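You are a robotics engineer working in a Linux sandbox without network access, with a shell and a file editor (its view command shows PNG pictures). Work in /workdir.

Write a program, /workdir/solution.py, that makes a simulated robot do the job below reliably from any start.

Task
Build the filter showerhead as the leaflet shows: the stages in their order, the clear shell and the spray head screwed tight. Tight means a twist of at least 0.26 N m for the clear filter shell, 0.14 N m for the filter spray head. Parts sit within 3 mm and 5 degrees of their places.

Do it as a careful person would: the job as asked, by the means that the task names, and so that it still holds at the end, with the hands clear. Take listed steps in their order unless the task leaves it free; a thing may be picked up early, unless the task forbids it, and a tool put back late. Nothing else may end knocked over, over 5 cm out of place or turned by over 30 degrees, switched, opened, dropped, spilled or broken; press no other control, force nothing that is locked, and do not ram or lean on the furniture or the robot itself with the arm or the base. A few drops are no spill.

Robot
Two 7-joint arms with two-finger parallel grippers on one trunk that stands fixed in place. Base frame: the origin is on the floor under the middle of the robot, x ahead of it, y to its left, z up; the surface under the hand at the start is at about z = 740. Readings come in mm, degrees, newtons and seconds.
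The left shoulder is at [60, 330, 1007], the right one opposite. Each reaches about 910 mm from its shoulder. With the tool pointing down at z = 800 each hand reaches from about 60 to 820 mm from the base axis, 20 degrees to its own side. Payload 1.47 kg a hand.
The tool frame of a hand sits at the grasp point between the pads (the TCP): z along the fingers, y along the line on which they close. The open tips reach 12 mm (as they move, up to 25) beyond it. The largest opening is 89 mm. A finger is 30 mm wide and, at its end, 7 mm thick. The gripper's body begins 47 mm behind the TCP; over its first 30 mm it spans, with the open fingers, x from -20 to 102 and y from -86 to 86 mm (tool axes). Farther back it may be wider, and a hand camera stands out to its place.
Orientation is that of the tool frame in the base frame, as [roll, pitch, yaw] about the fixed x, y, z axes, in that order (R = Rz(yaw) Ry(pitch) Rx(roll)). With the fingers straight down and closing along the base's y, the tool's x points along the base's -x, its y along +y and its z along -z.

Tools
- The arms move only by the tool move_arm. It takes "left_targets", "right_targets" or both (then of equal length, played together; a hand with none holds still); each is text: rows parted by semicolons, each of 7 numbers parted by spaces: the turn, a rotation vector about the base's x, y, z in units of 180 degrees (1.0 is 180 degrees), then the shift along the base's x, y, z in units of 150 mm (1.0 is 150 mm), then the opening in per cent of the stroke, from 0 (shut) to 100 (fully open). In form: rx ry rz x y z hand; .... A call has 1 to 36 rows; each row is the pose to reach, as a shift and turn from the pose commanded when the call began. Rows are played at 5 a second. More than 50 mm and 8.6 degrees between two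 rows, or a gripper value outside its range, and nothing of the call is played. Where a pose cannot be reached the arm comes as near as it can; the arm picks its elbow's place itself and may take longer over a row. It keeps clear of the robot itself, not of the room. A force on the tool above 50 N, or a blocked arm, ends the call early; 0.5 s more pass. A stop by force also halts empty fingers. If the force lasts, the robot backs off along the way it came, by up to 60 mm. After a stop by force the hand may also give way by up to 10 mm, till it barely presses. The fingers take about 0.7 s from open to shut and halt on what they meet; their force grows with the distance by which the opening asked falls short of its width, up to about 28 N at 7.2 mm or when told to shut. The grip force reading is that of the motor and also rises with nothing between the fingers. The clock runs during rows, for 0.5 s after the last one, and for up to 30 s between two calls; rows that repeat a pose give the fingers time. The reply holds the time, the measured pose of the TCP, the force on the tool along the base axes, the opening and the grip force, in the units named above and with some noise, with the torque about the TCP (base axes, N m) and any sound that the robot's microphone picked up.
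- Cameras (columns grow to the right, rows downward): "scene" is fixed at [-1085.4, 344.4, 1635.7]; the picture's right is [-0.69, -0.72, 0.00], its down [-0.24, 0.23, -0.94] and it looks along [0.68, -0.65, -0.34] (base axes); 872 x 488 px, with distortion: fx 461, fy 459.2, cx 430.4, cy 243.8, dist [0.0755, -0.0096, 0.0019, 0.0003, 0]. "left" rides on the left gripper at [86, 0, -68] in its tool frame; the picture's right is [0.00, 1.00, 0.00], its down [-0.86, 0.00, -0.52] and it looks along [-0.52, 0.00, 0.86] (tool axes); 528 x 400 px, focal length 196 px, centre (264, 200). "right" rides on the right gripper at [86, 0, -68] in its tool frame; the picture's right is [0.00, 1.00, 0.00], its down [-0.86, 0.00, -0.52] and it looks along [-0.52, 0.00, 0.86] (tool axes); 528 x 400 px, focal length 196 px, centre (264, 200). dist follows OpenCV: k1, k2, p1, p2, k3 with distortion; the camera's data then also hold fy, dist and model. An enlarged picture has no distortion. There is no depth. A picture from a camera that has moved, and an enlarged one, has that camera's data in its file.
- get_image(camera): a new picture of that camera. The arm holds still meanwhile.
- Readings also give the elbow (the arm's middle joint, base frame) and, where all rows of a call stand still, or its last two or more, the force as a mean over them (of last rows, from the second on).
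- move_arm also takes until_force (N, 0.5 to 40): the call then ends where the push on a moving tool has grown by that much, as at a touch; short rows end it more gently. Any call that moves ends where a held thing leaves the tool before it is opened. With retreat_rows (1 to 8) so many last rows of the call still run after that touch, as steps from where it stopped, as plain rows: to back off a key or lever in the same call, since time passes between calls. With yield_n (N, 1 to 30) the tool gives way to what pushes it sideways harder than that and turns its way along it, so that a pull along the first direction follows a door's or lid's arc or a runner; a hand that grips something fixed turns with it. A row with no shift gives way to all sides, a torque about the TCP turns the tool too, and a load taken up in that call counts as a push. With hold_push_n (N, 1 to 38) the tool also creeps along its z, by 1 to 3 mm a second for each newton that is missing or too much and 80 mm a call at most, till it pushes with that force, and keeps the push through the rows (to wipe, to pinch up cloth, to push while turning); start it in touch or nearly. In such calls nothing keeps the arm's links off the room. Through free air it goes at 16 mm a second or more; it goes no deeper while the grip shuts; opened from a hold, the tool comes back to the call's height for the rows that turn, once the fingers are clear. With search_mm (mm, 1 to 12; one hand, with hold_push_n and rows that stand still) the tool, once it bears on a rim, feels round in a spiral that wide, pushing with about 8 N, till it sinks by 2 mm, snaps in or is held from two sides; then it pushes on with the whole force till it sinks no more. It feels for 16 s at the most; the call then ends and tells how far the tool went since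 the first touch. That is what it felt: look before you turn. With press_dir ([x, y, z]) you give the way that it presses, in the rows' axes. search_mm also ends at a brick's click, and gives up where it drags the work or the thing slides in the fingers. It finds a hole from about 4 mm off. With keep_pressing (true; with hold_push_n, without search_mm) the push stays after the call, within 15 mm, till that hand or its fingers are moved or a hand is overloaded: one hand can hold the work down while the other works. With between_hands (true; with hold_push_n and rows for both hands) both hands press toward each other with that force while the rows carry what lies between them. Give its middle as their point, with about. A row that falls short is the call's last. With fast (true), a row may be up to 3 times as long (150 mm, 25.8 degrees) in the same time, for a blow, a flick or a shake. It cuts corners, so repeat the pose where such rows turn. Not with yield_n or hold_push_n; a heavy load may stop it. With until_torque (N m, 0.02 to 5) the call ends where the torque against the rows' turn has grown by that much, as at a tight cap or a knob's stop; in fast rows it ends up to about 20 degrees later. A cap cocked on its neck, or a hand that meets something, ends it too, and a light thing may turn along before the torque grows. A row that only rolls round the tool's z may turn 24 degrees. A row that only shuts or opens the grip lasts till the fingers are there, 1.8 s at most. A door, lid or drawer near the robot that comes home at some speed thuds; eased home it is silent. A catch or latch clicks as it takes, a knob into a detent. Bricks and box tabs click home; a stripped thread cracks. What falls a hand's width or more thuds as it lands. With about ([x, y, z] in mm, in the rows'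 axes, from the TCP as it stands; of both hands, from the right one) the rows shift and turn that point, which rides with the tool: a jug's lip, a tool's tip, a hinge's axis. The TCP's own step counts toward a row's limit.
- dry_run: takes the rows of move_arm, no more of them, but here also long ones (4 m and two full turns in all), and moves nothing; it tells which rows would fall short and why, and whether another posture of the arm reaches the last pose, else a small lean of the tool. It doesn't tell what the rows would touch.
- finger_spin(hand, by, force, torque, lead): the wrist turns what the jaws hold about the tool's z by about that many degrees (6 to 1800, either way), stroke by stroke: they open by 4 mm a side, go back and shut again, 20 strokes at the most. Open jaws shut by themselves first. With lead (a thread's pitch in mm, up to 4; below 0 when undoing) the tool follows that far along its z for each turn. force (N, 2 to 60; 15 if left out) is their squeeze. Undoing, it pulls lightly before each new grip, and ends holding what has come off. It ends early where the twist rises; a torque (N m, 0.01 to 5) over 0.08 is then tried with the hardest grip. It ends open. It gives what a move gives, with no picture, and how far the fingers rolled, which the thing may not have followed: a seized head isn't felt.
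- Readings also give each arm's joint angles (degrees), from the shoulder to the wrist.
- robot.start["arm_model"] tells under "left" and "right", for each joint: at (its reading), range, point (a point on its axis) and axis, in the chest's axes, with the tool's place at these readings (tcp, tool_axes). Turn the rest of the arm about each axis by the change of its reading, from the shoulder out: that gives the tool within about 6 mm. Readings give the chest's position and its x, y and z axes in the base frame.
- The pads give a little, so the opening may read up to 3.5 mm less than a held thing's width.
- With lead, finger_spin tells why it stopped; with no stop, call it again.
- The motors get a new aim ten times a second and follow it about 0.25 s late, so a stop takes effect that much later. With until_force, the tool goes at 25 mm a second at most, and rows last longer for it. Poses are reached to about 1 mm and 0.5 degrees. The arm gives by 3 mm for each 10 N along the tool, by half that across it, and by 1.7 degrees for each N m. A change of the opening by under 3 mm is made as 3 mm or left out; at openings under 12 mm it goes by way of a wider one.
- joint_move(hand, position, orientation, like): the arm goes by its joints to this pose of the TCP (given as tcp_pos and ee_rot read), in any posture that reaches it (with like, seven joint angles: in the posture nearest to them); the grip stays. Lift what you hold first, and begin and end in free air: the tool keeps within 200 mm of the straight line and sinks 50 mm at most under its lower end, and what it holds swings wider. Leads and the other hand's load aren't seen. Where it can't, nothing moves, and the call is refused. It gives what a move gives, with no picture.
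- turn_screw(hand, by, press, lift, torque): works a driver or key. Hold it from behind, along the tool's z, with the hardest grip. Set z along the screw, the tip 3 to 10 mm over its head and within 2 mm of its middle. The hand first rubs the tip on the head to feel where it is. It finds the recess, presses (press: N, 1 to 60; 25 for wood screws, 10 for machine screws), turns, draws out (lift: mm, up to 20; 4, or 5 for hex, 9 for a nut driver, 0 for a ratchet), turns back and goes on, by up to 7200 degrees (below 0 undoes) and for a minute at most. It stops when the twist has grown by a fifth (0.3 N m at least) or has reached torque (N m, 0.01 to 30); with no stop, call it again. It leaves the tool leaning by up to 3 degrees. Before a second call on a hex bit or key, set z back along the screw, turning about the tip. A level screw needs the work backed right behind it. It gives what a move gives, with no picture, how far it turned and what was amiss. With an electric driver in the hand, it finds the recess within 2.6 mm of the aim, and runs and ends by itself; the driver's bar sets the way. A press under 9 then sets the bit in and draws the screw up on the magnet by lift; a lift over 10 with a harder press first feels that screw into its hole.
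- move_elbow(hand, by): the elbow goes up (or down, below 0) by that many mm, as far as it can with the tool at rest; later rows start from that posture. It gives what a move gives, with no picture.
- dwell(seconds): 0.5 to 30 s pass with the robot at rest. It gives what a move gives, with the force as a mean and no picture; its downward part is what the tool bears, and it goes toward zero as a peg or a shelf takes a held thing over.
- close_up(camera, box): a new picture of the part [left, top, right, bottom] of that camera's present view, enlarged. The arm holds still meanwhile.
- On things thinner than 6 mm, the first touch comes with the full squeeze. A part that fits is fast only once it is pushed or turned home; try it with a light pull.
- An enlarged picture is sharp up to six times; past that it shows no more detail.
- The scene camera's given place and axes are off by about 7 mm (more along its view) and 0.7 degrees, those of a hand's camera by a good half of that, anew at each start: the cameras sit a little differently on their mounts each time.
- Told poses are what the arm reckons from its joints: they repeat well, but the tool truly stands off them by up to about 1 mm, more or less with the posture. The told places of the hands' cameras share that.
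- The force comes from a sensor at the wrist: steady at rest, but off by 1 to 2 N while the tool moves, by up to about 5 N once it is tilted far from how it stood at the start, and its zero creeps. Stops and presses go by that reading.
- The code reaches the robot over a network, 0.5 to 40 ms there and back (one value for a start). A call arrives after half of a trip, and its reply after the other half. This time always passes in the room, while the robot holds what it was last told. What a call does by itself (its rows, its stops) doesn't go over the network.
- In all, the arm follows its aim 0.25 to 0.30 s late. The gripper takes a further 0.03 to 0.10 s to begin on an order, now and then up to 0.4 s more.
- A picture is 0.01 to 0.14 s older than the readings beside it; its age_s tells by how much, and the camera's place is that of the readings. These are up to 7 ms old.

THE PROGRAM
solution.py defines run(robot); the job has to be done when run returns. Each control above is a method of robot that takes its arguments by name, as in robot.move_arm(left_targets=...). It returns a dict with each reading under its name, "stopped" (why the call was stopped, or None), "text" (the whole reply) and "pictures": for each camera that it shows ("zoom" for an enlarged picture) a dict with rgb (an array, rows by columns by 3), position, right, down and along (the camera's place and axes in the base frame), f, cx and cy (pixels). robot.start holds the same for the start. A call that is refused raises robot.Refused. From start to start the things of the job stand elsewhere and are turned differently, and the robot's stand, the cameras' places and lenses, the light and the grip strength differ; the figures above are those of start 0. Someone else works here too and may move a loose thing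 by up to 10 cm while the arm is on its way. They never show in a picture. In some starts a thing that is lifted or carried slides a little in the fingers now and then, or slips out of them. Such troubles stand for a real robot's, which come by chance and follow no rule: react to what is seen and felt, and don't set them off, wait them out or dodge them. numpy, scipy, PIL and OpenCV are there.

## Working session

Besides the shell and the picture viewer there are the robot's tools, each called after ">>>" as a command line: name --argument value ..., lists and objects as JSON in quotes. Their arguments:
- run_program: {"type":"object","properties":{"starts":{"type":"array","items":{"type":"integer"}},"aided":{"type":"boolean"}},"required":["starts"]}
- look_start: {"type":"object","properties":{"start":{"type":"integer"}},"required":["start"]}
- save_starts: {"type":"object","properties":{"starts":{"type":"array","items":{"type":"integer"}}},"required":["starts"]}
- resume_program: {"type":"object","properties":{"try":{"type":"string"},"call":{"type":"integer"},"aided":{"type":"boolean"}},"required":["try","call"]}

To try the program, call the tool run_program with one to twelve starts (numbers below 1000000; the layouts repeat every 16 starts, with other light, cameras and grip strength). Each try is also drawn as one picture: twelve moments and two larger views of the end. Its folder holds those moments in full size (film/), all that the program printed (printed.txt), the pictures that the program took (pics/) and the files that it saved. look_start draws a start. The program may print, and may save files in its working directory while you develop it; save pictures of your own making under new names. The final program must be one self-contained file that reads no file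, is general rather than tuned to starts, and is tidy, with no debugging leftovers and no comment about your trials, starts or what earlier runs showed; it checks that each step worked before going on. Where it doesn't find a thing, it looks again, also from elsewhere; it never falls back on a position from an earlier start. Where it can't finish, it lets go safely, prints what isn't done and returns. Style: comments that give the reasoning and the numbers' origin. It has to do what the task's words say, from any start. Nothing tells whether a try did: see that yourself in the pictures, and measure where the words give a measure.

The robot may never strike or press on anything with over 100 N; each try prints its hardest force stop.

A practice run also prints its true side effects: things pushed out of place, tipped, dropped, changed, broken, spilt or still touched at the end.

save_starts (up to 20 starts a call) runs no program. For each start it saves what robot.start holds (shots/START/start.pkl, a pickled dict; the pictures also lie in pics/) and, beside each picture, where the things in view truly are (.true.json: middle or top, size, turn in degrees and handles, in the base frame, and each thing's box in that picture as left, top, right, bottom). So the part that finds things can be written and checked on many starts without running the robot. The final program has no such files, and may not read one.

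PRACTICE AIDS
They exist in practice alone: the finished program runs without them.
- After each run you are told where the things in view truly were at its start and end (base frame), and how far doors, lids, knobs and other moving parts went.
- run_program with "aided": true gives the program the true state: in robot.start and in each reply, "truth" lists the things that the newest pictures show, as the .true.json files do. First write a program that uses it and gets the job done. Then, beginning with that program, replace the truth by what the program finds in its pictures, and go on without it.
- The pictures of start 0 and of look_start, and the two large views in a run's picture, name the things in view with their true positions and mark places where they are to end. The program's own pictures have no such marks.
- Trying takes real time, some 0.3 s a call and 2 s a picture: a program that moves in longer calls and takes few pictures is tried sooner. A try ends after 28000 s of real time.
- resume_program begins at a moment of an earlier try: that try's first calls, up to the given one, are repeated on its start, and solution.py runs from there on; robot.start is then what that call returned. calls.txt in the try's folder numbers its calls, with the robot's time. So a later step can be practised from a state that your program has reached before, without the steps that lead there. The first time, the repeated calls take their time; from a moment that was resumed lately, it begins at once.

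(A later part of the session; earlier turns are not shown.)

```bash
cd /workdir/dev; cat src/20_view.py | grep -v '#DEV'
```

```text
# -------------------------------------------------------------------- shapes

class Shape:
    """A turned part. profile: (radius, height) corners, anticlockwise round its half section.
    creases: corners that show as a line even where they aren't on the silhouette.
    blind: corners (with the side that follows each) that don't show reliably.
    reversible: its outline is the same either way up."""

    def __init__(self, profile, creases=(), blind=(), reversible=False):
        self.profile, self.creases, self.blind, self.reversible = np.array(profile, float), creases, blind, reversible
        self.radius, self.height = self.profile.max(0)
        section = np.zeros((1300, 320), np.uint8)  # 0.1 mm cells, from 2 mm under the foot
        cv2.fillPoly(section, [np.round(self.profile * 10 + [0, 20]).astype(np.int32)], 1)
        self.section = cv2.erode(section, np.ones((3, 3)))
        self.clouds = {}

    def cloud(self, pose, step=3.0):
        """Points on the surface, at most step apart."""
        if step not in self.clouds:
            rings = np.concatenate([np.linspace(a, b, int(norm(b - a) / step) + 1, endpoint=False)
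                                    for a, b in zip(self.profile, np.roll(self.profile, -1, 0))])
            self.clouds[step] = np.concatenate([
                level(np.linspace(0, 360, int(2 * np.pi * r / step) + 1, endpoint=False)) * r + UP * z
                for r, z in rings if r > 0])
        return Frame(pose.foot, basis(pose.axis)).world(self.clouds[step])

    def hides(self, pose, points, eye):
        """Which of the points lie behind this part's material, seen from eye."""
        rays, size = unit(eye - points), np.hypot(self.radius, self.height / 2)
        entry = np.maximum(((pose.at(self.height / 2) - points) * rays).sum(1) - size, 0)
        steps = entry[:, None] + np.r_[np.arange(0.5, 10, 0.5), np.arange(10, 2 * size, 2.5)]
        q = points[:, None] + rays[:, None] * steps[..., None] - pose.foot
        z = q @ pose.axis
        r = np.sqrt(np.maximum((q * q).sum(-1) - z * z, 0))
        return self.section[np.clip(z * 10 + 20.5, 0, 1299).astype(int),
                            np.minimum(r * 10 + 0.5, 319).astype(int)].any(1)

    def outline(self, pose, eye, step=1.2):
        """Points and tangents of the edges seen from eye."""
        eye_z = (eye - pose.foot) @ pose.axis
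        toward = eye - pose.at(eye_z)
        sides = np.roll(self.profile, -1, 0) - self.profile
        normals = unit(sides[:, ::-1] * [1, -1])
        # A side faces the eye at the azimuth t where a cos t + b > 0.
        a = normals[:, 0] * norm(toward)
        b = normals[:, 1] * (eye_z - self.profile[:, 1]) - normals[:, 0] * self.profile[:, 0]
        rows = []  # radius, height, azimuth, then the tangent: outward, around, along
        for i, (r, z) in enumerate(self.profile):
            if i in self.blind:
                continue
            t = np.linspace(0, 2 * np.pi, int(2 * np.pi * r / step), endpoint=False)
            before, after = (a[j] * np.cos(t) + b[j] > 0 for j in (i - 1, i))
            convex = sides[i - 1, 0] * sides[i, 1] > sides[i - 1, 1] * sides[i, 0]
            shows = ((before != after) & convex) | (before & after & (i in self.creases))
            rows += [(r, z, azimuth, 0, 1, 0) for azimuth in t[shows]]
            if abs(b[i]) < abs(a[i]):
                count = int(norm(sides[i]) / step)
                rows += [(*(self.profile[i] + sides[i] * (k + 0.5) / count), way * np.arccos(-b[i] / a[i]),
                          sides[i, 0], 0, sides[i, 1]) for way in (1, -1) for k in range(count)]
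        r, z, t, outward, around, along = np.array(rows).T[..., None]
        radial = np.cos(t) * unit(toward) + np.sin(t) * np.cross(pose.axis, unit(toward))
        points = pose.foot + radial * r + pose.axis * z
        tangents = unit(radial * outward + np.cross(pose.axis, radial) * around + pose.axis * along)
        seen = ~self.hides(pose, points, eye)
        return points[seen], tangents[seen]


class Stack:
    """Parts on one axis, to be fitted as one shape. It stands on the base's foot."""

    def __init__(self, parts):
        self.parts = parts
        self.radius = max(part.shape.radius for part in parts)
        self.height = max(part.seat + part.shape.height for part in parts)

    def outline(self, pose, eye, step):
        """As a Shape's, less what the parts hide of each other."""
        placed = [(part.shape, Pose(pose.at(part.seat), pose.axis)) for part in self.parts]
        points, tangents = joined(shape.outline(at, eye, step) for shape, at in placed)
        seen = ~np.any([shape.hides(at, points, eye) for shape, at in placed], 0)
        return points[seen], tangents[seen]


# The kit's dimensions, measured on the parts in calibrated close-ups.
BASE = Shape([(0, 0), (13, 0), (13, 16), (26, 16), (29, 19.5), (29, 30), (24.9, 30), (24.9, 43.2), (24, 44),
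              (6, 44), (6, 119), (4, 122), (0, 122)], creases=(11,), blind=(1, 2))
SEAL = Shape([(25.8, 0), (28, 0), (28.9, 1), (29, 3), (28.3, 4), (25.3, 4.2)], creases=(5,), reversible=True)
SCREEN = Shape([(7.4, 0), (21.8, 0), (22.35, 0.5), (22.35, 3.4), (21.8, 4), (7.4, 4), (6.4, 2)],
               creases=(5,), blind=(0, 6), reversible=True)
STAGE = Shape([(7.8, 0), (21.7, 0), (22.5, 1), (22.5, 13), (21.7, 14), (7.8, 14), (6.4, 12.2), (6.4, 1.8)],
              creases=(5, 6), reversible=True)
SHELL = Shape([(0, 0), (26, 0), (29.5, 0), (29.5, 16), (27, 20), (27, 88), (23.5, 94.5), (10.4, 97), (10.4, 111),
               (0, 111)])
RESTRICTOR = Shape([(0, 0), (6, 0), (6.75, 1), (6.8, 17), (6, 18), (0, 18)], reversible=True)
HEAD = Shape([(0, 0), (15, 0), (15, 23), (10, 27), (10, 30), (14, 39), (29, 52.7), (29, 62.8), (27.5, 65), (26, 65),
              (0, 65)], creases=(9,))

# What has a colour of its own on the parts whose chrome mirrors the board.
BASE_BOSS = Shape([(0, 38), (24.9, 38), (24.9, 44), (0, 44)])
HEAD_FACE = Shape([(0, 64), (26, 64), (26, 65), (0, 65)])

SOCKET_FLATS = 27.6  # across the flats of the hexagonal socket in the board's block


# ------------------------------------------------------------------ pictures

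SURE = 0.5  # a fit counts if this share of its outline lies on edges; in clutter a third does so by chance


def disc(radius):
    return cv2.getStructuringElement(cv2.MORPH_ELLIPSE, (2 * int(radius) + 1,) * 2)


def tint(colours):
    """Logarithms of red over green, of blue over green and of the brightness. Light and camera
    only add to these, so they drop out of the difference between two things in one picture."""
    logs = np.log(colours + 8)
    return np.stack([logs[..., 0] - logs[..., 1], logs[..., 2] - logs[..., 1], logs.mean(-1)], -1)


# The first two numbers of tint(), less those of the brown board, as measured on the parts.
HUES = {"brown": (0, 0), "grey": (-0.18, 0.17), "red": (0.45, 0), "orange": (0.25, -0.76), "blue": (-0.52, 0.42),
        "green": (-0.65, -0.3)}


class View:
    """A picture of a hand's camera, with the camera's place corrected by the calibration."""

    def __init__(self, picture, arm):
        self.rgb = picture["rgb"].astype(np.float32)
        self.focal, self.middle = picture["f"], np.array([picture["cx"], picture["cy"]])
        self.told = Frame(picture["position"] - arm.offset,
                          np.array([picture["right"], picture["down"], picture["along"]]).T)
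        self.hand, self.opening, self.brown = arm.hand, arm.opening, arm.brown
        self.things = []
        self.remount(arm.mount_error)

    def among(self, things):
        """This view, with the parts (and their poses) that may hide others in it."""
        other = copy.copy(self)
        other.things = things
        return other

    def remount(self, error):
        """error: the camera's shift and turn on its mount, in its own axes."""
        self.eye, self.axes = self.told.world(error[:3]), self.told.axes @ turn(error[3:])

    def project(self, points):
        q = (points - self.eye) @ self.axes
        return self.middle + self.focal * q[..., :2] / np.maximum(q[..., 2:], 1)

    def grain(self, point):
        """The millimetres that one pixel covers at the point."""
        return (point - self.eye) @ self.axes[:, 2] / self.focal

    def pixels(self, places, reach=0):
        """Interpolated colours at an array of (column, row); given a reach, the lightest within so many pixels."""
        q = (places - 0.5).astype(np.float32).reshape(-1, places.shape[-2], 2)
        rgb = cv2.dilate(self.rgb, disc(reach)) if reach else self.rgb
        return cv2.remap(rgb, q, None, cv2.INTER_LINEAR, borderMode=cv2.BORDER_REPLICATE).reshape(*places.shape[:-1], 3)

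    def colours(self, points, reach=0):
        return self.pixels(self.project(points), reach)

    def hues(self):
        """The nearest of the HUES for each pixel, and its brightness over the board's."""
        tints = tint(cv2.GaussianBlur(self.rgb, (0, 0), 0.7)) - self.brown
        return np.array([*HUES])[norm(tints[..., None, :2] - [*HUES.values()]).argmin(-1)], tints[..., 2]

    def likeness(self, part):
        """1 in the pixels that have the part's colour, else 0."""
        hues, brightness = self.hues()
        return np.float32((hues == part.hue) & (part.brightness[0] < brightness) & (brightness < part.brightness[1]))

    def on_level(self, place, height):
        """The point at this height that shows at a place in the picture."""
        ray = self.axes @ np.r_[(place - self.middle) / self.focal, 1]
        return self.eye + ray * (height - self.eye[2]) / min(ray[2], -0.05)

    def covers(self, points):
        places = self.project(points)
        return ((places > 4) & (places < np.array(self.rgb.shape[1::-1]) - 4)).all(-1)

    def unhidden(self, points):
        """Which points aren't behind one of the things."""
        seen = np.ones(points.shape[:-1], bool)
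        for part, pose in self.things:
            passing = norm(np.cross(pose.at(part.shape.height / 2) - self.eye, unit(points - self.eye)))
            if (passing < 70).any():  # no part reaches farther from its middle
                seen &= ~part.shape.hides(pose, points, self.eye)
        return seen

    def shows(self, points):
        """Which points are inside the picture, and neither behind the camera's own hand nor behind a thing."""
        return self.covers(points) & ~behind_hand(self.hand, self.opening, self.eye, points) & self.unhidden(points)

    def silhouette(self, shape, pose):
        """1 in the pixels that the part would fill, 0 in the others."""
        points = shape.cloud(pose, 1.5)
        columns, rows = self.project(points[self.covers(points) & self.unhidden(points)]).astype(int).T
        mask = np.zeros(self.rgb.shape[:2], np.uint8)
        mask[rows, columns] = 1
        return cv2.morphologyEx(mask, cv2.MORPH_CLOSE, disc(1 + 1.5 / self.grain(pose.foot)))

    def outline(self, shape, pose, step):
        """Points and tangents of those of the part's edges that the picture should show."""
        points, tangents = shape.outline(pose, self.eye, step)
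        seen = self.shows(points)
        return points[seen], tangents[seen]

    def clearness(self, shape, pose, shifts, blur):
        """How clearly the part's outline shows, give or take blur (mm), at each shift of the pose."""
        points, tangents = self.outline(shape, pose, max(shape.radius / 10, blur))
        if len(points) <= 10:
            return np.full(len(shifts), -1.0)
        across, places = unit(np.cross(tangents, points - self.eye)), points + shifts[:, None]
        # Speckles differ in all directions, an edge only across itself.
        return (self.contrast(places, across * blur) - 0.5 * self.contrast(places, tangents * blur)).mean(1)

    def contrast(self, points, across):
        """0 to 1: how clearly the colour changes between points - across and points + across.
        Dividing by the root of the brightness evens out the sensor's grain."""
        a, b = self.colours(points + across), self.colours(points - across)
        step = norm(a - b) / np.sqrt((a + b).mean(-1) / 2 + 10)
        return step / (step + 1.5)

    def edges(self, points, tangents, reach):
        """Seeks the edge within reach (mm) of each point of an outline. Returns the directions
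        across the outline, how far along them the edge lies, and a weight for its clearness."""
        across = unit(np.cross(tangents, points - self.eye))
        places = self.project(points)
        along = unit(self.project(points + tangents * 0.01) - places)
        normal = along[:, ::-1] * [-1, 1]
        scale = ((self.project(points + across * 0.01) - places) * normal).sum(1) * 100
        width = int(np.ceil(reach * np.median(abs(scale)))) + 3
        k = np.arange(-width, width + 1)
        line = places[:, None] + normal[:, None] * k[:, None]
        colours = sum(self.pixels(line + along[:, None] * j) for j in range(-2, 3)) / 5
        slope = norm(gaussian_filter1d(colours, 1.0, axis=1, order=1))
        clear = slope / np.sqrt(gaussian_filter1d(colours.mean(2), 3, axis=1) + 10)
        peak = np.pad((slope[:, 1:-1] >= slope[:, :-2]) & (slope[:, 1:-1] > slope[:, 2:]), ((0, 0), (1, 1)))
        merit = peak * clear / (clear + 0.5) * np.exp(-(k / scale[:, None] / reach) ** 2)
        i, j = np.arange(len(points)), np.clip(merit.argmax(1), 1, 2 * width - 1)
        a, b, c = slope[i, j - 1], slope[i, j], slope[i, j + 1]
        found = merit.max(1) > 0
        offsets = found * (k[j] + 0.5 * (a - c) / np.minimum(a - 2 * b + c, -1e-6)) / scale
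        return across, offsets, found * clear[i, j] ** 2 / (clear[i, j] ** 2 + 0.25 ** 2)


def clearest(poses):
    return max(poses, key=lambda pose: pose.quality)


def ranked(poses, shifts, merits):
    found = [Pose(pose.foot + shifts[merit.argmax()], pose.axis, merit.max()) for pose, merit in zip(poses, merits)]
    return sorted(found, key=lambda pose: -pose.quality)


def search(shape, view, poses, shifts, blur=0.8):
    """Each pose at that of the shifts where its outline shows most clearly, the clearest first."""
    return ranked(poses, shifts, [view.clearness(shape, pose, shifts, blur) for pose in poses])


def triangulate(shape, views, poses, span, blur):
    """As search, for shifts up to span in all three directions and for several pictures together."""
    shifts, merits = cube(span, blur), 0
    for view in views:  # only the part of a shift that lies across the line of sight shows
        across = basis(unit(poses[0].at(shape.height / 2) - view.eye))[:, :2]
        cells, index = np.unique(np.round(shifts @ across / blur), axis=0, return_inverse=True)
        seen = np.array([view.clearness(shape, pose, cells @ across.T * blur, blur) for pose in poses])
        merits = merits + seen[:, index.ravel()]
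    return ranked(poses, shifts, merits)


def fit(shape, views, pose, slack, tilt):
    """Moves the pose till the part's outline lies on the pictures' edges. slack (mm along the base's axes)
    and tilt (degrees) say how far off the given pose may be.
    The result's quality is the share of the outline that lies on an edge."""
    start, middle, grain = pose, shape.height / 2, max(view.grain(pose.foot) for view in views)
    stiffness = 1 / np.r_[slack, [tilt] * 3]
    for reach in np.maximum([2.0, 1.4, 1.0, 0.7, 0.5, 0.5], 2.5 * grain):
        outlines = [view.outline(shape, pose, min(1.2, shape.radius / 12)) for view in views]
        if min(len(points) for points, _ in outlines) < 20:
            return Pose(pose.foot, pose.axis)
        points, across, offsets, weights = joined((outline[0], *view.edges(*outline, reach))
                                                  for view, outline in zip(views, outlines))
        slopes = np.c_[across, np.radians(np.cross(points - pose.at(middle), across))]
        moved = np.r_[pose.at(middle) - start.at(middle), swing(start.axis, pose.axis)]
        change = np.zeros(6)
        for _ in range(5):  # Cauchy weights: edges of shadows and neighbours lose their pull
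            w = weights / (1 + ((offsets - slopes @ change) / (reach / 4)) ** 2) / 0.6 ** 2
            change = np.linalg.solve(slopes.T * w @ slopes + np.diag(stiffness ** 2),
                                     slopes.T * w @ offsets - stiffness ** 2 * moved)
        axis = turn(change[3:]) @ pose.axis
        on_edge = abs(offsets - slopes @ change) < max(0.25, 0.8 * grain)
        pose = Pose(pose.at(middle) + change[:3] - axis * middle, axis, (weights * on_edge).mean())
    return pose


def find_freely(shape, views, point, span):
    """The pose of a part that may lean any way, with its middle within span (mm) of the point.
    It takes pictures from several sides. The search goes from coarse to fine."""
    middle, blur, steepest = shape.height / 2, np.clip(shape.radius / 6, 2.5, 5), 90 if shape.reversible else 180
    step = np.degrees(2.5 * blur / max(middle, shape.radius))  # one of the tried outlines then lies within about blur
    axes = [axis for tilt in np.linspace(0, steepest, int(steepest / step) + 2) for axis in attitudes(tilt, step)]
    poses = triangulate(shape, views, [Pose(point - axis * middle, axis) for axis in axes], span, blur)
    fits = []
    for pose in poses[:6]:
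        for share in (0.5, 0.25):
            tilts = grid(step * share, step * share, *basis(pose.axis).T[:2])
            near = [pose.turned(by, pose.at(middle)) for by in tilts]
            pose = triangulate(shape, views, near, 3.01 * blur * share, blur * share)[0]
        fits.append(fit(shape, views, pose, (3, 3, 3), 4))
    return clearest(fits)


def find_held(part, view, expected):
    """The pose of the part in the camera's own hand: it may have slid along the pads or pivoted between them."""
    shape, (x, y, z), poses = part.shape, view.hand.axes.T, []
    for slid in (expected.shifted(-expected.axis * by) for by in range(0, part.slide + 1, 20)):
        pivot = slid.at(np.clip((view.hand.origin - slid.foot) @ slid.axis, 0, shape.height))
        poses += [slid.turned(y * by, pivot) for by in range(-21, 22, 3)]
    unmoved = fit(shape, [view], expected, (1, 1, 1), 1.5)
    fits = [fit(shape, [view], pose, (3, 3, 3), 3) for pose in search(shape, view, poses, grid(10, 1, x, z))[:4]]
    # One view hardly tells a tilt from a shift along the line of sight, so the smaller change is preferred.
    pose = max([unmoved] + fits, key=lambda p: p.quality + 0.08 * (p is unmoved) - 0.01 * angle(p.axis, expected.axis))
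    return pose


def find_frame(views, outline, guess, span, swivel, steps):
    """Where a big thing stands, within span (mm) and swivel (degrees) of the guess; None if it doesn't show.
    outline: points of its edge in its own frame, the directions to the edge's lighter side, the colour channel
    in which that side is lighter, and the share of it that has to show. steps: those of the search, coarse to fine."""
    points, normals, channel, share = outline
    for step in steps:
        shifts, best = grid(span, step), None
        turns = int(np.ceil(np.radians(swivel) * norm(points).max() / step))
        for yaw in np.linspace(-swivel, swivel, 2 * turns + 1):
            frame, rise, seen = guess.turned(UP * yaw, guess.origin), [], []
            for view in views:
                light, dark = (frame.world(points + normals * by) + shifts[:, None] for by in (2, -max(step, 2)))
                reach = 0.7 * step / view.grain(guess.origin)  # a thin light line mustn't fall between two steps
                seen.append(view.covers(light))
                rise.append(np.log((view.colours(light, reach) + 8) / (view.colours(dark) + 8))[..., channel])
            rise, seen = np.hstack(rise), np.hstack(seen)
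            merit = (np.tanh(2 * rise) * seen).sum(1)
            i = merit.argmax()
            if best is None or merit[i] > best[0]:
                best = merit[i], frame.shifted(shifts[i]), rise[i][seen[i]]
        guess, span, swivel = best[1], 1.6 * step, 2 * swivel / turns
    return guess if (best[2] > 0.15).sum() > share * max(len(best[2]), len(points)) else None


def rectangle(middle, u, v, half_u, half_v):
    """Points along a rectangle's sides, short of the corners, and their outward normals."""
    t = np.linspace(-0.9, 0.9, 16)[:, None]
    sides = [(way * a * half_a + t * b * half_b, way * a + 0 * t) for way in (1, -1)
             for a, b, half_a, half_b in ((u, v, half_u, half_v), (v, u, half_v, half_u))]
    points, normals = joined(sides)
    return middle + points, normals


def hexagon(yaw, flats, count=10):
    """Points along a level hexagon's sides (a corner lies at yaw), and their outward normals."""
    normals = np.repeat(level(yaw + 30 + 60 * np.arange(6)), count, 0)
    along = np.tile(np.linspace(-0.23, 0.23, count) * flats, 6)[:, None]
    return normals * flats / 2 + np.cross(UP, normals) * along, normals


def find_socket(view, guess, yaw, span):
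    """The middle of the empty socket's rim, sought within span of guess; None where it doesn't show.
    Its size in the picture tells how far away it is."""
    points, normals = hexagon(yaw, SOCKET_FLATS, 6)
    places = guess + grid(span, 0.6)
    outside, inside = (np.log(view.colours(places[:, None] + points + normals * way).mean(2) + 10)
                       for way in (0.9, -0.9))
    middle, flats = places[np.clip(outside - inside, -0.2, 0.2).mean(1).argmax()], SOCKET_FLATS
    for reach in np.maximum([1.2, 0.8, 0.5], 2 * view.grain(middle)):
        points, normals = hexagon(yaw, flats)
        across, offsets, weights = view.edges(middle + points, np.cross(UP, normals), reach)
        slopes = np.c_[across[:, :2], np.radians(np.cross(points, across)[:, 2]), (across * normals).sum(1) / 2]
        change = np.zeros(4)
        for _ in range(5):
            w = weights / (1 + ((offsets - slopes @ change) / (reach / 5)) ** 2)
            change = np.linalg.solve(slopes.T * w @ slopes + 1e-3 * np.eye(4), slopes.T * w @ offsets)
        middle, yaw, flats = middle + [*change[:2], 0], yaw + change[2], flats + change[3]
    on_edge = (abs(offsets - slopes @ change) < reach / 3) & (weights > 0.3) & view.shows(middle + points)
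    return view.eye + (middle - view.eye) * SOCKET_FLATS / flats if on_edge.mean() > 0.7 else None


def trace_seal(seal, sights, seat):
    """The pose of the seal round the base. sights: views, each with how far off it shows the base.
    Each tells how high the red band runs on the side that faces it; it takes two for a full quality."""
    heights, rows = np.arange(-5, 24, 0.25), [np.zeros(4)]
    for view, drift in sights:
        red = view.likeness(seal)
        for spoke in level(bearing(view.eye - seat.foot) + np.arange(-50, 51, 10)) * 27.1:
            points = seat.at(heights[:, None] + 2) + spoke + drift
            band = view.shows(points).all() and red[tuple(view.project(points).astype(int).T[::-1])]
            if np.sum(band) > 8:
                rows.append([*spoke[:2], 1, heights @ band / band.sum()])
    *slope, height = np.linalg.lstsq(np.array(rows)[:, :3], np.array(rows)[:, 3], rcond=None)[0]
    drift = sum(drift for _, drift in sights) / max(len(sights), 1)
    return Pose(seat.at(height) + drift * np.array([1, 1, 0]), UP - [*slope, 0], (len(rows) - 3) / 20)


def wrong_way_round(view, restrictor):
    """Whether the picture belies this pose of the restrictor. Its outline is the same either way round,
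    but only its top has holes. Glare may make them as light as the rest, but never green."""
    end = restrictor if (view.eye - restrictor.foot) @ restrictor.axis > 0 else restrictor.reversed(RESTRICTOR.height)
    face, points = Frame(end.at(RESTRICTOR.height), basis(end.axis)), grid(4, 0.2)
    least, usual = np.percentile(view.colours(face.world(points[norm(points) < 4])) @ [-1, 2, -1], [8, 50])
    return angle(view.eye - face.origin, end.axis) < 72 and (least < 0.55 * usual) != (end is restrictor)


def find_flat(view, base):
    """The direction that a flat of the base's hexagonal foot faces. The flange hides the foot,
    but the six rows of holes in the tube stand over its flats."""
    directions = level(90 + np.arange(-48, 48, 0.5)) @ basis(base.axis, view.eye - base.foot).T
    points = base.at(np.arange(50, 108, 0.25)[:, None])[:, None] + directions * 6
    brightness = tint(view.colours(points))[view.covers(points).all(1), :, 2]
    holes = np.maximum(gaussian_filter1d(brightness, 10, axis=0) - brightness, 0).mean(0)
    return directions[30:-30][gaussian_filter1d(holes, 14)[30:-30].argmax()]
```

```bash
cd /workdir/dev; cat src/35_parts.py src/40_table.py | grep -v '#DEV'
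```

```text
# ----------------------------------------------------------------- the parts

def hold(lean, point, height):
    """A way to hold a part, as its pose in the tool frame: it is upright while the hand leans so,
    and its axis passes through the point at this height over its foot."""
    axis = UP @ tool(0, lean)
    return Pose(np.array(point) - axis * height, axis)


def by_tips(width, lowest, leans):
    """Holds in which the pads reach down to this height over the part's foot. The more the
    hand leans, the nearer to the pads' low corner the part sits, so that they still overlap it."""
    return [hold(lean, (x, 0, tip(width)), lowest + (16 - abs(x)) * np.sin(np.radians(abs(lean))))
            for lean, x in zip(leans, np.clip(np.array(leans) / 2.2, -15, 15))]


def by_wall(depth, lean):
    """Holds of the soft seal, which would fold in a grip across it. The pads' corners pinch its wall
    (26.8 mm from its axis) and reach depth below its middle; a whole edge would pull it straight."""
    t = np.radians(-lean)
    return [hold(lean, (depth / np.sin(t) / 2 - 16, side, tip(4) - depth / np.cos(t) / 2), 2) for side in (26.8, -26.8)]


class Part:
    """A part of the kit.
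    width: what the opening reads while it is held.
    seat: the height of its foot over the base's foot, once it is in its place.
    fall: how far above its seat it may be let go, where the hand can't reach deeper and the tube guides it.
    hue, brightness: its colour (see HUES), and the range of tint()'s third number less the board's.
    speckle: the range of its pattern's strength (see looks_right).
    coloured: the piece of it that has this colour.
    tilts: the angles from upright at which its axis can rest, from the one it is laid out with to the most awkward.
    waist: the height at which it is held for moving it from one of these to another.
    drop: how far above the ground it may then be let go.
    slide: how far it can slide along its axis and still be held, if that is more than the usual clearance."""
    hue, brightness, speckle, tilts, thread, waist = "grey", (-0.3, 9), (0, 9), (0,), None, None
    fall = drop = slide = 0

    def __init__(self, name, shape, width, holds, **traits):
        self.name, self.shape, self.coloured, self.width, self.holds = name, shape, shape, width, holds
        vars(self).update(traits)

    def moving_holds(self):
        """Its usual holds, and holds from every direction: by the pads' middle,
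        or near one of their corners for when the ground is close."""
        places = ((0, min(10, self.shape.radius / 2)), (-11, 4), (11, 4)) if self.waist else ()
        points = [(x, 0, tip(self.width) - depth) for x, depth in places]
        return self.holds + [hold(lean, point, self.waist) for point in points for lean in range(-165, 180, 15)]

    def mirrors(self, axis):
        """Whether it lies so that mostly its chrome shows."""
        return self.coloured is not self.shape and axis[2] < 0.9

    def looks_right(self, view, pose):
        """Whether a close picture shows its colour at this pose, and its pattern: only the dark
        holes tell a steel screen from the cotton stage. For chrome, the outline has to do."""
        millimetre = 1 / view.grain(pose.foot)
        inside = cv2.erode(view.silhouette(self.coloured, pose), disc(millimetre)) > 0
        if self.mirrors(pose.axis) or not inside.any():
            return self.mirrors(pose.axis)
        brightness = tint(view.rgb)[..., 2]
        dark, light = np.percentile((brightness - cv2.GaussianBlur(brightness, (0, 0), millimetre))[inside], [20, 80])
        return view.likeness(self)[inside].mean() > 0.5 and self.speckle[0] <= light - dark < self.speckle[1]


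# lead: mm a turn. length: mm from the first touch to the seat. tight: the twist that the task asks for.
Thread = collections.namedtuple("Thread", "lead length tight")
LEANS = (0, -15, 15, -30, 30)
STAGES = {"cotton": dict(speckle=(0, 0.18)), "copper": dict(hue="orange", brightness=(-9, 9)),
          "carbon": dict(brightness=(-9, 0.15)), "mineral": dict(hue="blue", brightness=(-9, 9))}


def kit(stages):
    """The parts in the leaflet's order, given that of the four stages. Their seats follow from their heights."""
    def screen(name, seat):
        holds = by_tips(44.7, -2.5, LEANS) + by_tips(44.7, 0, LEANS)  # the latter are for a screen that is off its peg
        return Part(name, SCREEN, 44.7, holds, seat=seat, fall=14, speckle=(0.18, 9))

    # The leaning hand lets the tube pass between palm and camera. The shallow holds are for a seal off its rails.
    seal_holds = by_wall(5.5, -48) + by_wall(5.5, -35) + by_wall(2.2, -48)
    # From above for turning the shell; from the side for taking it as it lies and standing it up.
    shell_holds = [hold(lean, 0 * UP, 80) for lean in LEANS] + [
        hold(lean, 0 * UP, 60 if lean < 0 else 76) for lean in (-80, -70, 80, -60, 70, 60)]
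    restrictor_holds = by_tips(13.4, 10, LEANS + (-45, 45)) + [  # the latter are for a restrictor that lies on its side
        hold(lean, (16 * np.sign(lean), 0, tip(13.4) - 4), 10) for lean in (-85, -90, 85, 90)]
    return [
        Part("base", BASE, 12, [hold(lean, 0 * UP, 90) for lean in LEANS], seat=0, speckle=(0, 0.08),
             coloured=BASE_BOSS, tilts=(0, 52, 104.5), waist=75, slide=40),
        Part("seal", SEAL, 4, seal_holds, seat=30, fall=20, hue="red", brightness=(-9, 9)),
        screen("lower screen", 44),
        *(Part(name + " stage", STAGE, 44.9, by_tips(44.9, 3, LEANS), seat=48 + 14 * k, fall=14, tilts=(0, 90), waist=7,
               **STAGES[name]) for k, name in enumerate(stages)),
        screen("upper screen", 104),
        Part("shell", SHELL, 54, shell_holds, seat=34, speckle=(0, 0.08), tilts=(91, 0), waist=55,
             thread=Thread(3.0, 9, 0.26)),
        Part("restrictor", RESTRICTOR, 13.4, restrictor_holds, seat=138, hue="green", brightness=(-9, 9),
             tilts=(0, 90, 180), waist=5, drop=6),
        Part("spray head", HEAD, 57.6, [hold(lean, UP * 6, 58) for lean in LEANS], seat=136, speckle=(0.07, 0.3),
             coloured=HEAD_FACE, tilts=(0, 75, 180), waist=57, thread=Thread(1.8, 7, 0.14))]


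# ----------------------------------------------------------------- the table

# The board's frame lies in the middle of its top. Its blocks, as middle, half sizes and top:
# the board itself, the socket's block, the seal's two rails and three pegs.
BLOCKS = np.array([(0, 0, 160, 265, 0), (25, 0, 36, 36, 16), (-85, 109, 31, 2.5, 7), (-85, 141, 31, 2.5, 7),
                   (-85, 215, 10, 10, 8), (-85, -215, 10, 10, 8), (100, 125, 10, 10, 8)])
TABLE_TOP = -8.0  # the board is 8 mm thick
STRAY = 250  # mm beyond the board up to which parts are sought; the arms reach no farther
SOCKET = np.array([25, 0, 16.0])  # the middle of its rim
BORDER = *rectangle(0, AHEAD, LEFT, 156.2, 261.2), 1, 0.7  # the inner edge of the board's white border

# The leaflet measures 420 by 300 mm and leans back by 30 degrees; its frame lies on the table, 5 mm under its edge.
SHEET_UP = turn(LEFT * 30) @ UP
SHEET_MIDDLE = SHEET_UP * 155
SHEET = *rectangle(SHEET_MIDDLE, LEFT, SHEET_UP, -210, -150), 2, 0.4  # negative sizes: the light side is inside
STAGE_PANELS = ((-80, 233), (-161, 233), (161, 145), (81, 145))  # the new part in steps 4 to 7: leftward, upward
# The stages' printed tint(), less the paper's.
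PRINTED = {"cotton": (0, 0, -0.3), "copper": (0.4, -0.57, -0.8), "carbon": (0, 0, -1.3), "mineral": (-0.5, 0.35, -0.7)}



class Table:
    """What is known of the things on the table."""

    def __init__(self, board):
        self.board = board
        self.leaflet = None
        self.loose = {}  # part: pose
        self.built = []  # the parts that are in their places
        self.fast = set()  # the parts that the hand has felt come home
        self.refuted = collections.defaultdict(list)  # part: poses that a closer look has belied

    def supposing(self, built, moved):
        """The table as it would be with these parts built, and with others moved (to None: taken away)."""
        other = copy.copy(self)
        other.built = built
        other.loose = {part: pose for part, pose in {**self.loose, **moved}.items() if pose and part not in built}
        return other

    def seat(self, part):
        return Pose(self.board.world(SOCKET * [1, 1, 0] + UP * part.seat))

    def top(self):
        """The height of the highest point of what is built, or of the empty socket's rim."""
        return self.board.origin[2] + max([SOCKET[2]] + [part.seat + part.shape.height for part in self.built])

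    def things(self, *without):
        placed = {**self.loose, **{part: self.seat(part) for part in self.built}}
        return [(part, pose) for part, pose in placed.items() if part not in without]

    def under(self, part):
        """What is built, if a loose part lies on that; else nothing."""
        return self.built if norm((self.loose[part].foot - self.seat(part).foot)[:2]) < 20 else []

    def ground(self, points):
        """The height of the table, or of the board and its blocks, under each point."""
        over = (abs(self.board.local(points)[..., None, :2] - BLOCKS[:, :2]) <= BLOCKS[:, 2:4]).all(-1)
        return self.board.origin[2] + np.where(over, BLOCKS[:, 4], TABLE_TOP).max(-1)

    def set_down(self, shape, pose):
        """The pose, raised or lowered till the part just touches the ground."""
        points = shape.cloud(pose)
        return pose.shifted(UP * (self.ground(points) - points[:, 2]).max())

    def free_spots(self, part):
        """On each half of the board, the spot farthest from the other things, the blocks and the work."""
        spots = grid(195, 5, AHEAD * 0.45)
        blocks = norm(np.maximum(abs(spots[:, None, :2] - BLOCKS[1:, :2]) - BLOCKS[1:, 2:4], 0)).min(1)
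        others = [norm((self.board.world(spots) - pose.at(other.shape.height / 2))[:, :2])
                  for other, pose in self.things(part)]
        room = np.min([2.2 * blocks, 0.6 * norm(spots - SOCKET), *others], 0)  # higher things ask more room
        return [self.board.world(spots[(room * (side * spots[:, 1] > 0)).argmax()]) for side in (1, -1)]

    def resting(self, shape, pose):
        """How a part may rest about here: level on any ground within 6 mm, or, where it
        overhangs a step, tipped any way that brings its middle lower than it was on the step."""
        middle = shape.height / 2
        heights = {round(self.set_down(shape, pose.shifted(by)).foot[2], 1) for by in grid(6, 6)}
        tipped = [self.set_down(shape, pose.turned(level(way) * tilt, pose.at(middle)).shifted(level(way - 90) * 4))
                  for way in range(0, 360, 30) for tilt in (8, 16, 24)]
        return ([pose.shifted(UP * (height - pose.foot[2])) for height in heights],
                [p for p in tipped if p.at(middle)[2] < max(heights) + pose.axis[2] * middle - 0.5])

    def examine(self, part, view, rough):
        """The exact pose of a loose part, from a close picture and a rough pose."""
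        shape, view, middle = part.shape, view.among(self.things(part)), part.shape.height / 2
        step = np.degrees(3 / max(middle, shape.radius))  # this turn moves its ends by 3 mm
        lying = abs(rough.axis[2]) < 0.7
        if lying:
            ends = [rough] if shape.reversible else [rough, rough.reversed(shape.height)]
            starts = [pose for end in ends for pose in search(
                shape, view, [end.turned(UP * step * k, end.at(middle)) for k in range(-4, 5)], grid(16, 2), 1.5)[:1]]
        else:
            starts = [rough.turned(swing(rough.axis, UP * np.sign(rough.axis[2])), rough.at(middle))]
        flat, tipped = ([rough], []) if angle(rough.axis, UP) < 4 else ([], [rough])  # a shadow may mislead the search
        for start in starts:
            levels, tips = self.resting(shape, start)
            flat += search(shape, view, levels, grid(9, 1.1))[:2]
            tipped += search(shape, view, tips, grid(9, 1.1))[:2]
        flat = [fit(shape, [view], pose, (3, 3, 0.5), 0.7 * step if lying else 0.1) for pose in flat]
        tipped = [fit(shape, [view], pose, (3, 3, 1), 3) for pose in tipped]
        # A free tilt always fits a little better, so it has to fit clearly better.
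        return max(flat + tipped, key=lambda pose: pose.quality + 0.06 * (pose in flat))

    def drift(self, view, before):
        """How far from its noted place a close picture shows what is built; None if it doesn't show.
        before: more parts that may be in front of it, with their poses."""
        stack, seat, view = Stack(self.built), self.seat(self.built[0]), view.among({**self.loose, **before}.items())
        pose = fit(stack, [view], search(stack, view, [seat], grid(6, 0.75))[0], (2, 2, 0.4), 0.3)
        middle = self.built[-1].seat / 2 + 44  # about the middle of its widest parts, where the fit is best
        return pose.at(middle) - seat.at(middle) if pose.quality > 0.8 * SURE else None

    def on_stack(self, part, views):
        """The pose in which the last picture shows the part on what is built; None if it doesn't."""
        seat, shape = self.seat(part), part.shape
        if shape is SEAL:  # the flange under it has nearly the same outline, and the seal may sit steeply cocked
            sights = [(view, self.drift(view, {part: seat})) for view in views]
            pose = trace_seal(part, [(view, drift) for view, drift in sights if drift is not None], seat)
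            return pose if pose.quality > SURE else None
        drift = self.supposing(self.built + [part], {}).drift(views[-1], {}) if views[1:] else None
        if drift is not None:  # where the first look has failed, the board may have been nudged
            self.board, seat = self.board.shifted(drift * [1, 1, 0]), seat.shifted(drift * [1, 1, 0])
        view = views[-1].among(self.things())
        poses = [seat.shifted(UP * z) for z in np.arange(0, self.top() - seat.foot[2] + 2)]
        starts = search(shape, view, poses, grid(1, 1))[:3]
        pose = clearest(fit(shape, [view], start, (0.3, 0.3, 3), 1.5) for start in starts)
        inside = view.silhouette(part.coloured, pose) > 0
        coloured = shape is SHELL or view.likeness(part)[inside].sum() > 0.4 * inside.sum()  # the shell is clear
        return pose if coloured and pose.quality > SURE and pose.foot[2] > seat.foot[2] - 2.5 else None

    def brown(self, view):
        """The board's tint in a picture of the table."""
        points = self.board.world(grid(250, 12, AHEAD * 0.6))
        return np.median(tint(view.colours(points))[view.shows(points)], 0)

    def appearance(self, part, axis, view):
        """The shape by which the part shows in a picture of the table, and how much like it each pixel is."""
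        like = view.likeness(part)
        if not part.mirrors(axis):
            return part.coloured, like
        # Chrome has no colour of its own, but unlike shadows and edges its gleams vary in every direction.
        size = 3 + int(4 / self.grain(view))
        gleams = cv2.cornerMinEigenVal(np.float32(view.hues()[1]), size)
        gleams = np.float32(gleams > max(0.025 ** 2, 6 * np.percentile(gleams, 40)))  # well over the sensor's grain
        return part.shape, np.maximum(like, 0.7 * cv2.erode(cv2.dilate(gleams, disc(size)), disc(1.5 * size)))

    def grain(self, view):
        return view.grain(view.on_level(view.middle, self.board.origin[2]))

    def still_there(self, part, view):
        """Whether a picture of the table shows the part where it was last seen."""
        pose, grain = self.loose[part], self.grain(view)
        shape, like = self.appearance(part, pose.axis, view)
        merit, by = match(like, view.silhouette(shape, pose), 2 + 5 / grain, 8)
        return merit > 0.3 and norm(by) * grain < 4

    def spot(self, part, view, tilt):
        """Rough poses with this tilt in which the part would account for a patch in a picture of the table."""
        axes, middle, grain = attitudes(tilt, 10), part.shape.height / 2, self.grain(view)
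        shape, like = self.appearance(part, axes[0], view)
        # Where other things are known to show, a colour says little either way.
        if self.leaflet:
            cv2.fillConvexPoly(like, cv2.convexHull(view.project(self.leaflet.world(SHEET[0])).astype(np.int32)), 0.4)
        for other, pose in self.things(part):
            like[view.silhouette(other.shape, pose) > 0] *= 0.3
        size = part.shape.radius / grain
        patches = cv2.GaussianBlur(like, (0, 0), 0.75 * size) - cv2.GaussianBlur(like, (0, 0), 1.5 * size)
        # The table's wood is brown like the board, unlike the floor and the robot beyond its edge.
        on_table = cv2.GaussianBlur(np.float32(view.hues()[0] == "brown"), (0, 0), 35 / grain) > 0.25
        rows, columns = np.nonzero((patches == cv2.dilate(patches, disc(size))) & (patches > 0.015) & on_table)
        seeds, reach = np.c_[columns, rows][np.argsort(-patches[rows, columns])], BLOCKS[0, 2:4] + STRAY
        seeds = [seed for seed in seeds
                 if (abs(self.board.local(view.on_level(seed, self.board.origin[2]))[:2]) < reach).all()]
        found = []
        for seed in seeds[:8]:
            matches = []
            for axis in axes:
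                pose = self.set_down(part.shape, Pose(view.on_level(seed, self.board.origin[2]) - axis * middle, axis))
                patch = shape.cloud(pose).mean(0)
                pose = pose.shifted(view.on_level(seed, patch[2]) - patch)
                merit, by = match(like, view.silhouette(shape, pose), 2 + 5 / grain, int(size) + 2)
                place = view.on_level(view.project(pose.at(middle)) + by, pose.at(middle)[2])
                matches.append(Pose(place - axis * middle, axis, merit))
            found.append(clearest(matches))
        return [pose for pose in found if pose.quality > 0.3 and view.shows(shape.cloud(pose)).mean() > 0.8]


def read_leaflet(view, leaflet):
    """The stages' names in the order of the leaflet's steps 4 to 7; None if they don't all show clearly.
    Each of these panels shows the new stage in full colour, with bare paper on both sides of it."""
    misfits = []
    for u, v in STAGE_PANELS:
        patch = LEFT * u + SHEET_UP * v + grid(6, 1, LEFT * 2, SHEET_UP)
        stage, paper = (np.median(tint(view.colours(leaflet.world(points))), 0)
                        for points in (patch, np.r_[patch + LEFT * 32, patch - LEFT * 32]))
        misfits.append({name: norm(stage - paper - colour) for name, colour in PRINTED.items()})
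    worst, order = min((max(panel[name] for panel, name in zip(misfits, order)), order)
                       for order in itertools.permutations(PRINTED))
    return order if worst < 0.3 else None  # a third of the least difference between two of the colours


def match(like, silhouette, band, reach):
    """How much more like there is inside the silhouette than in a band round it, at the best
    shift within reach, and that shift. All in pixels."""
    if not silhouette.any():
        return 0.0, np.zeros(2)
    around = cv2.dilate(silhouette, disc(band)) - cv2.dilate(silhouette, disc(1))
    x, y, width, height = cv2.boundingRect(around | silhouette)
    weights = (silhouette / silhouette.sum() - around / around.sum())[y:y + height, x:x + width]
    window = np.pad(like, reach, "edge")[y:y + height + 2 * reach, x:x + width + 2 * reach]
    _, merit, _, place = cv2.minMaxLoc(cv2.matchTemplate(window, weights.astype(np.float32), cv2.TM_CCORR))
    return merit, np.array(place) - reach
```

```bash
cd /workdir/dev; cat src/50_plan.py | grep -v '#DEV'
```

```text
# ------------------------------------------------------------------ planning

class Relief:
    """The height of whatever stands on the table, in cells of a millimetre. Hands come straight
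    down onto their work, so a pose is free if the hand lies above the relief."""
    SIZE = 1200
    MARGINS = {2: 80, 4: 45, 8: 15, 15: 0}  # mm kept from other things: the cost of keeping no more

    def __init__(self, table, close=()):
        """close: the parts that the hand works on. It may come as near to them as to the board."""
        self.corner = table.board.origin[:2] - self.SIZE / 2
        near = np.full((self.SIZE, self.SIZE), table.board.origin[2] + TABLE_TOP, np.float32)
        for x, y, half_x, half_y, top in BLOCKS:
            corners = table.board.world([x, y, top] + np.sign(level(np.arange(45, 360, 90))) * [half_x, half_y, 0])
            cv2.fillConvexPoly(near, np.column_stack(self.cells(corners)[::-1]), corners[0, 2])
        near, others = near - 1.5, np.zeros_like(near)  # fingertips may brush the ground
        clouds = [(near if part in close else others, part.shape.cloud(pose, 1.5) + UP)
                  for part, pose in table.things()]
        if table.leaflet:
            sheet = SHEET_MIDDLE + grid(215, 2, LEFT, SHEET_UP * 0.72)
            clouds.append((others, table.leaflet.world(sheet - AHEAD * 15)))  # its place is known less well
        for heights, points in clouds:
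            np.maximum.at(heights, self.cells(points), points[:, 2])
        near, self.others, self.layers = cv2.dilate(near, disc(1)), cv2.dilate(others, disc(5)), {}
        for margin in self.MARGINS:
            more = margin - max(self.layers, default=0)
            others = cv2.dilate(others, disc(more)) + more
            self.layers[margin] = np.maximum(near, others)

    def cells(self, points):
        return tuple(np.clip(points[:, :2] - self.corner + 0.5, 0, self.SIZE - 1).astype(np.int32).T)

    def headroom(self, points, margin):
        """How far the points may sink and still keep this margin."""
        return (points[:, 2] - self.layers[margin][self.cells(points)]).min()

    def screens(self, point, eye):
        """Whether one of the other things stands in the line of sight."""
        line = np.linspace(point, eye, 50)
        return (line[:, 2] < self.others[self.cells(line)]).any()

    def crowding(self, points):
        """A cost for how near the points are to other things; infinite where they touch."""
        kept = itertools.takewhile(lambda margin: self.headroom(points, margin) > -0.01, self.MARGINS)
        return min((self.MARGINS[margin] for margin in kept), default=np.inf)


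Plan = collections.namedtuple("Plan", "cost arm hold hand gap", defaults=[np.inf] + [None] * 4)
SPINS = np.arange(0, 360, 15)
RELEASE = 8  # mm by which the fingers open to let go
CRAMPED = 150  # from this cost on, a plan has only a few millimetres or degrees to spare


def cheapest(plans, surcharge=lambda plan: 0):
    """The surcharge is slow to reckon, so it is added only to the plans that can still win."""
    best = Plan()
    for plan in sorted(plans, key=lambda plan: plan.cost):
        if plan.cost < best.cost:
            best = min(best, plan._replace(cost=plan.cost + surcharge(plan)), key=lambda plan: plan.cost)
    return best


def hands(hold, pose, spins=SPINS):
    """The hands in which a part that is held so has this pose, one for each spin about its axis."""
    for spin in spins:
        axes = basis(pose.axis) @ turn(UP * spin) @ basis(hold.axis, LEFT).T
        if axes[2, 2] < 0.05:  # never from below
            yield Frame(pose.foot - axes @ hold.foot, axes)


def aligned(hand, hold, pose):
    """The hand, turned as little as can be and shifted so that the part that it holds has this pose."""
    axes = turn(swing(hand.axes @ hold.axis, pose.axis)) @ hand.axes
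    return Frame(pose.foot - axes @ hold.foot, axes)


def awkwardness(arm, hand):
    """A cost for working there: least with the fingers down, on the arm's own side."""
    return 0.8 * slant(hand) + 0.03 * abs(arm.winding(hand) - 90) + 0.03 * (400 - arm.sign * hand.origin[1])


def strained(plans, lift):
    """The cheapest plan, counting the arm's strain at its hand and lift mm higher."""
    return cheapest(plans, lambda plan: 2 * plan.arm.strain(plan.hand, plan.hand.shifted(UP * lift)))


def plan_placing(arm, part, hold, target, relief, fall, spins=SPINS):
    """The best hand for letting go of the part at the target, or up to fall mm above it where there is no room."""
    cloud, plans = np.r_[hand_cloud(round(part.width)), hand_cloud(round(part.width + RELEASE))], []
    for hand in hands(hold, target, spins):
        points = hand.world(cloud)
        above = max(0, -relief.headroom(points, 2))
        if above <= fall:
            cost = above + relief.crowding(points + UP * above) + awkwardness(arm, hand)
            plans.append(Plan(cost, arm, hold, hand.shifted(UP * above)))
    return strained(plans, 35 - min(relief.headroom(target.foot[None], 2), 0))  # the part comes down over the tube


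def plan_grip(arm, part, hold, pose, relief):
    """The best hand and opening for taking the part in this hold."""
    shut, plans = hand_cloud(round(part.width + 5)), []  # the fingers reach deeper as they close
    for hand in hands(hold, pose):
        cost, gap = min((relief.crowding(hand.world(np.r_[hand_cloud(round(gap)), shut])) + extra, gap)
                        for gap, extra in ((part.width + 18, 0), (part.width + 9, 20)))
        cost += 60 * relief.screens(pose.at(part.shape.height / 2), hand.world(CAMERA.origin))
        plans.append(Plan(cost + awkwardness(arm, hand), arm, hold, hand, gap))
    return strained(plans, HOVER)


def plan_grips(table, arms, part, holds, step):
    """The best grip of each arm on a loose part in each hold; a hold costs step more than the one before it."""
    relief = Relief(table, [part] + table.under(part))
    grips = [plan_grip(arm, part, hold, table.loose[part], relief) for hold in holds for arm in arms]
    return [grip._replace(cost=grip.cost + step * (k // len(arms))) for k, grip in enumerate(grips)]


def plan_carrying(grips, part, target, relief, fall):
    """The best of the grips, counting what it costs to let go of the part at the target."""
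    return cheapest(grips, lambda grip: plan_placing(grip.arm, part, grip.hold, target, relief, fall).cost)


def plan_transfer(table, arms, part):
    """The best grip on a loose part among those in which it can also be put in its place."""
    relief = Relief(table.supposing(table.built, {part: None}), table.built)
    return plan_carrying(plan_grips(table, arms, part, part.holds, 2), part, table.seat(part), relief, part.fall)


def plan_pressing(table, arms, part, pose):
    """A plan with two hands whose fingertips bear on a seated ring. The palm has to pass the tube,
    28 mm off the axis, so each hand bears on one half of the ring only, with the pads' corners."""
    aside = 28
    gap = 2 * np.sqrt((part.shape.radius - 3) ** 2 - (aside - 16) ** 2)
    relief, points = Relief(table, table.built), hand_cloud(round(gap + RELEASE)) + AHEAD * 2  # it may brush the tube
    around, plans = list(hands(hold(0, (-aside, 0, tip(gap)), part.shape.height), table.seat(part))), []
    for arm, change in zip(arms, (0, 30)):  # the arm that has just looked knows the place best
        costs = [strained([Plan(relief.crowding(hand.world(points)), arm, hand=hand)], HOVER).cost
                 + awkwardness(arm, hand) + change for hand in around]
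        # Best are the highest side first, then the opposite one, 12 spins on.
        for i, apart in itertools.product(range(len(around)), range(9, 16)):
            cost = costs[i] + costs[i - apart] + 20 * abs(apart - 12) + 150 * pose.axis @ around[i].axes[:, 0]
            plans.append(Plan(cost, arm, None, [around[i], around[i - apart]], gap))
    if not cheapest(plans).arm:
        raise Failure("there is no room to press it home")
    return cheapest(plans)


def plan_move(table, arms, part, before):
    """For a part that can't go straight onto the parts before it: a grip, and a pose in which to lay it down so
    that it can, or at least rests in a less awkward attitude. None if there is no such move."""
    grips = plan_grips(table, arms, part, part.moving_holds(), 0.4)
    relief = Relief(table.supposing(table.built, {part: None}))
    present = np.argmin(abs(np.array(part.tilts) - angle(table.loose[part].axis, UP)))
    for tilt in part.tilts[:present + 1]:
        moves = []
        for spot, axis in itertools.product(table.free_spots(part), attitudes(tilt, 45)):
            target = table.set_down(part.shape, Pose(spot - axis * part.shape.height / 2, axis))
            moves.append((plan_carrying(grips, part, target, relief, part.drop), target))
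        # Along the base's y, a lying part can be taken again from either end.
        for grip, target in sorted(moves, key=lambda move: move[0].cost + 40 * abs(move[1].axis[0])):
            later = table.supposing(before, {part: target})
            if grip.cost < np.inf and (tilt != part.tilts[present] or plan_transfer(later, arms, part).cost < CRAMPED):
                return grip, target
    return None
```

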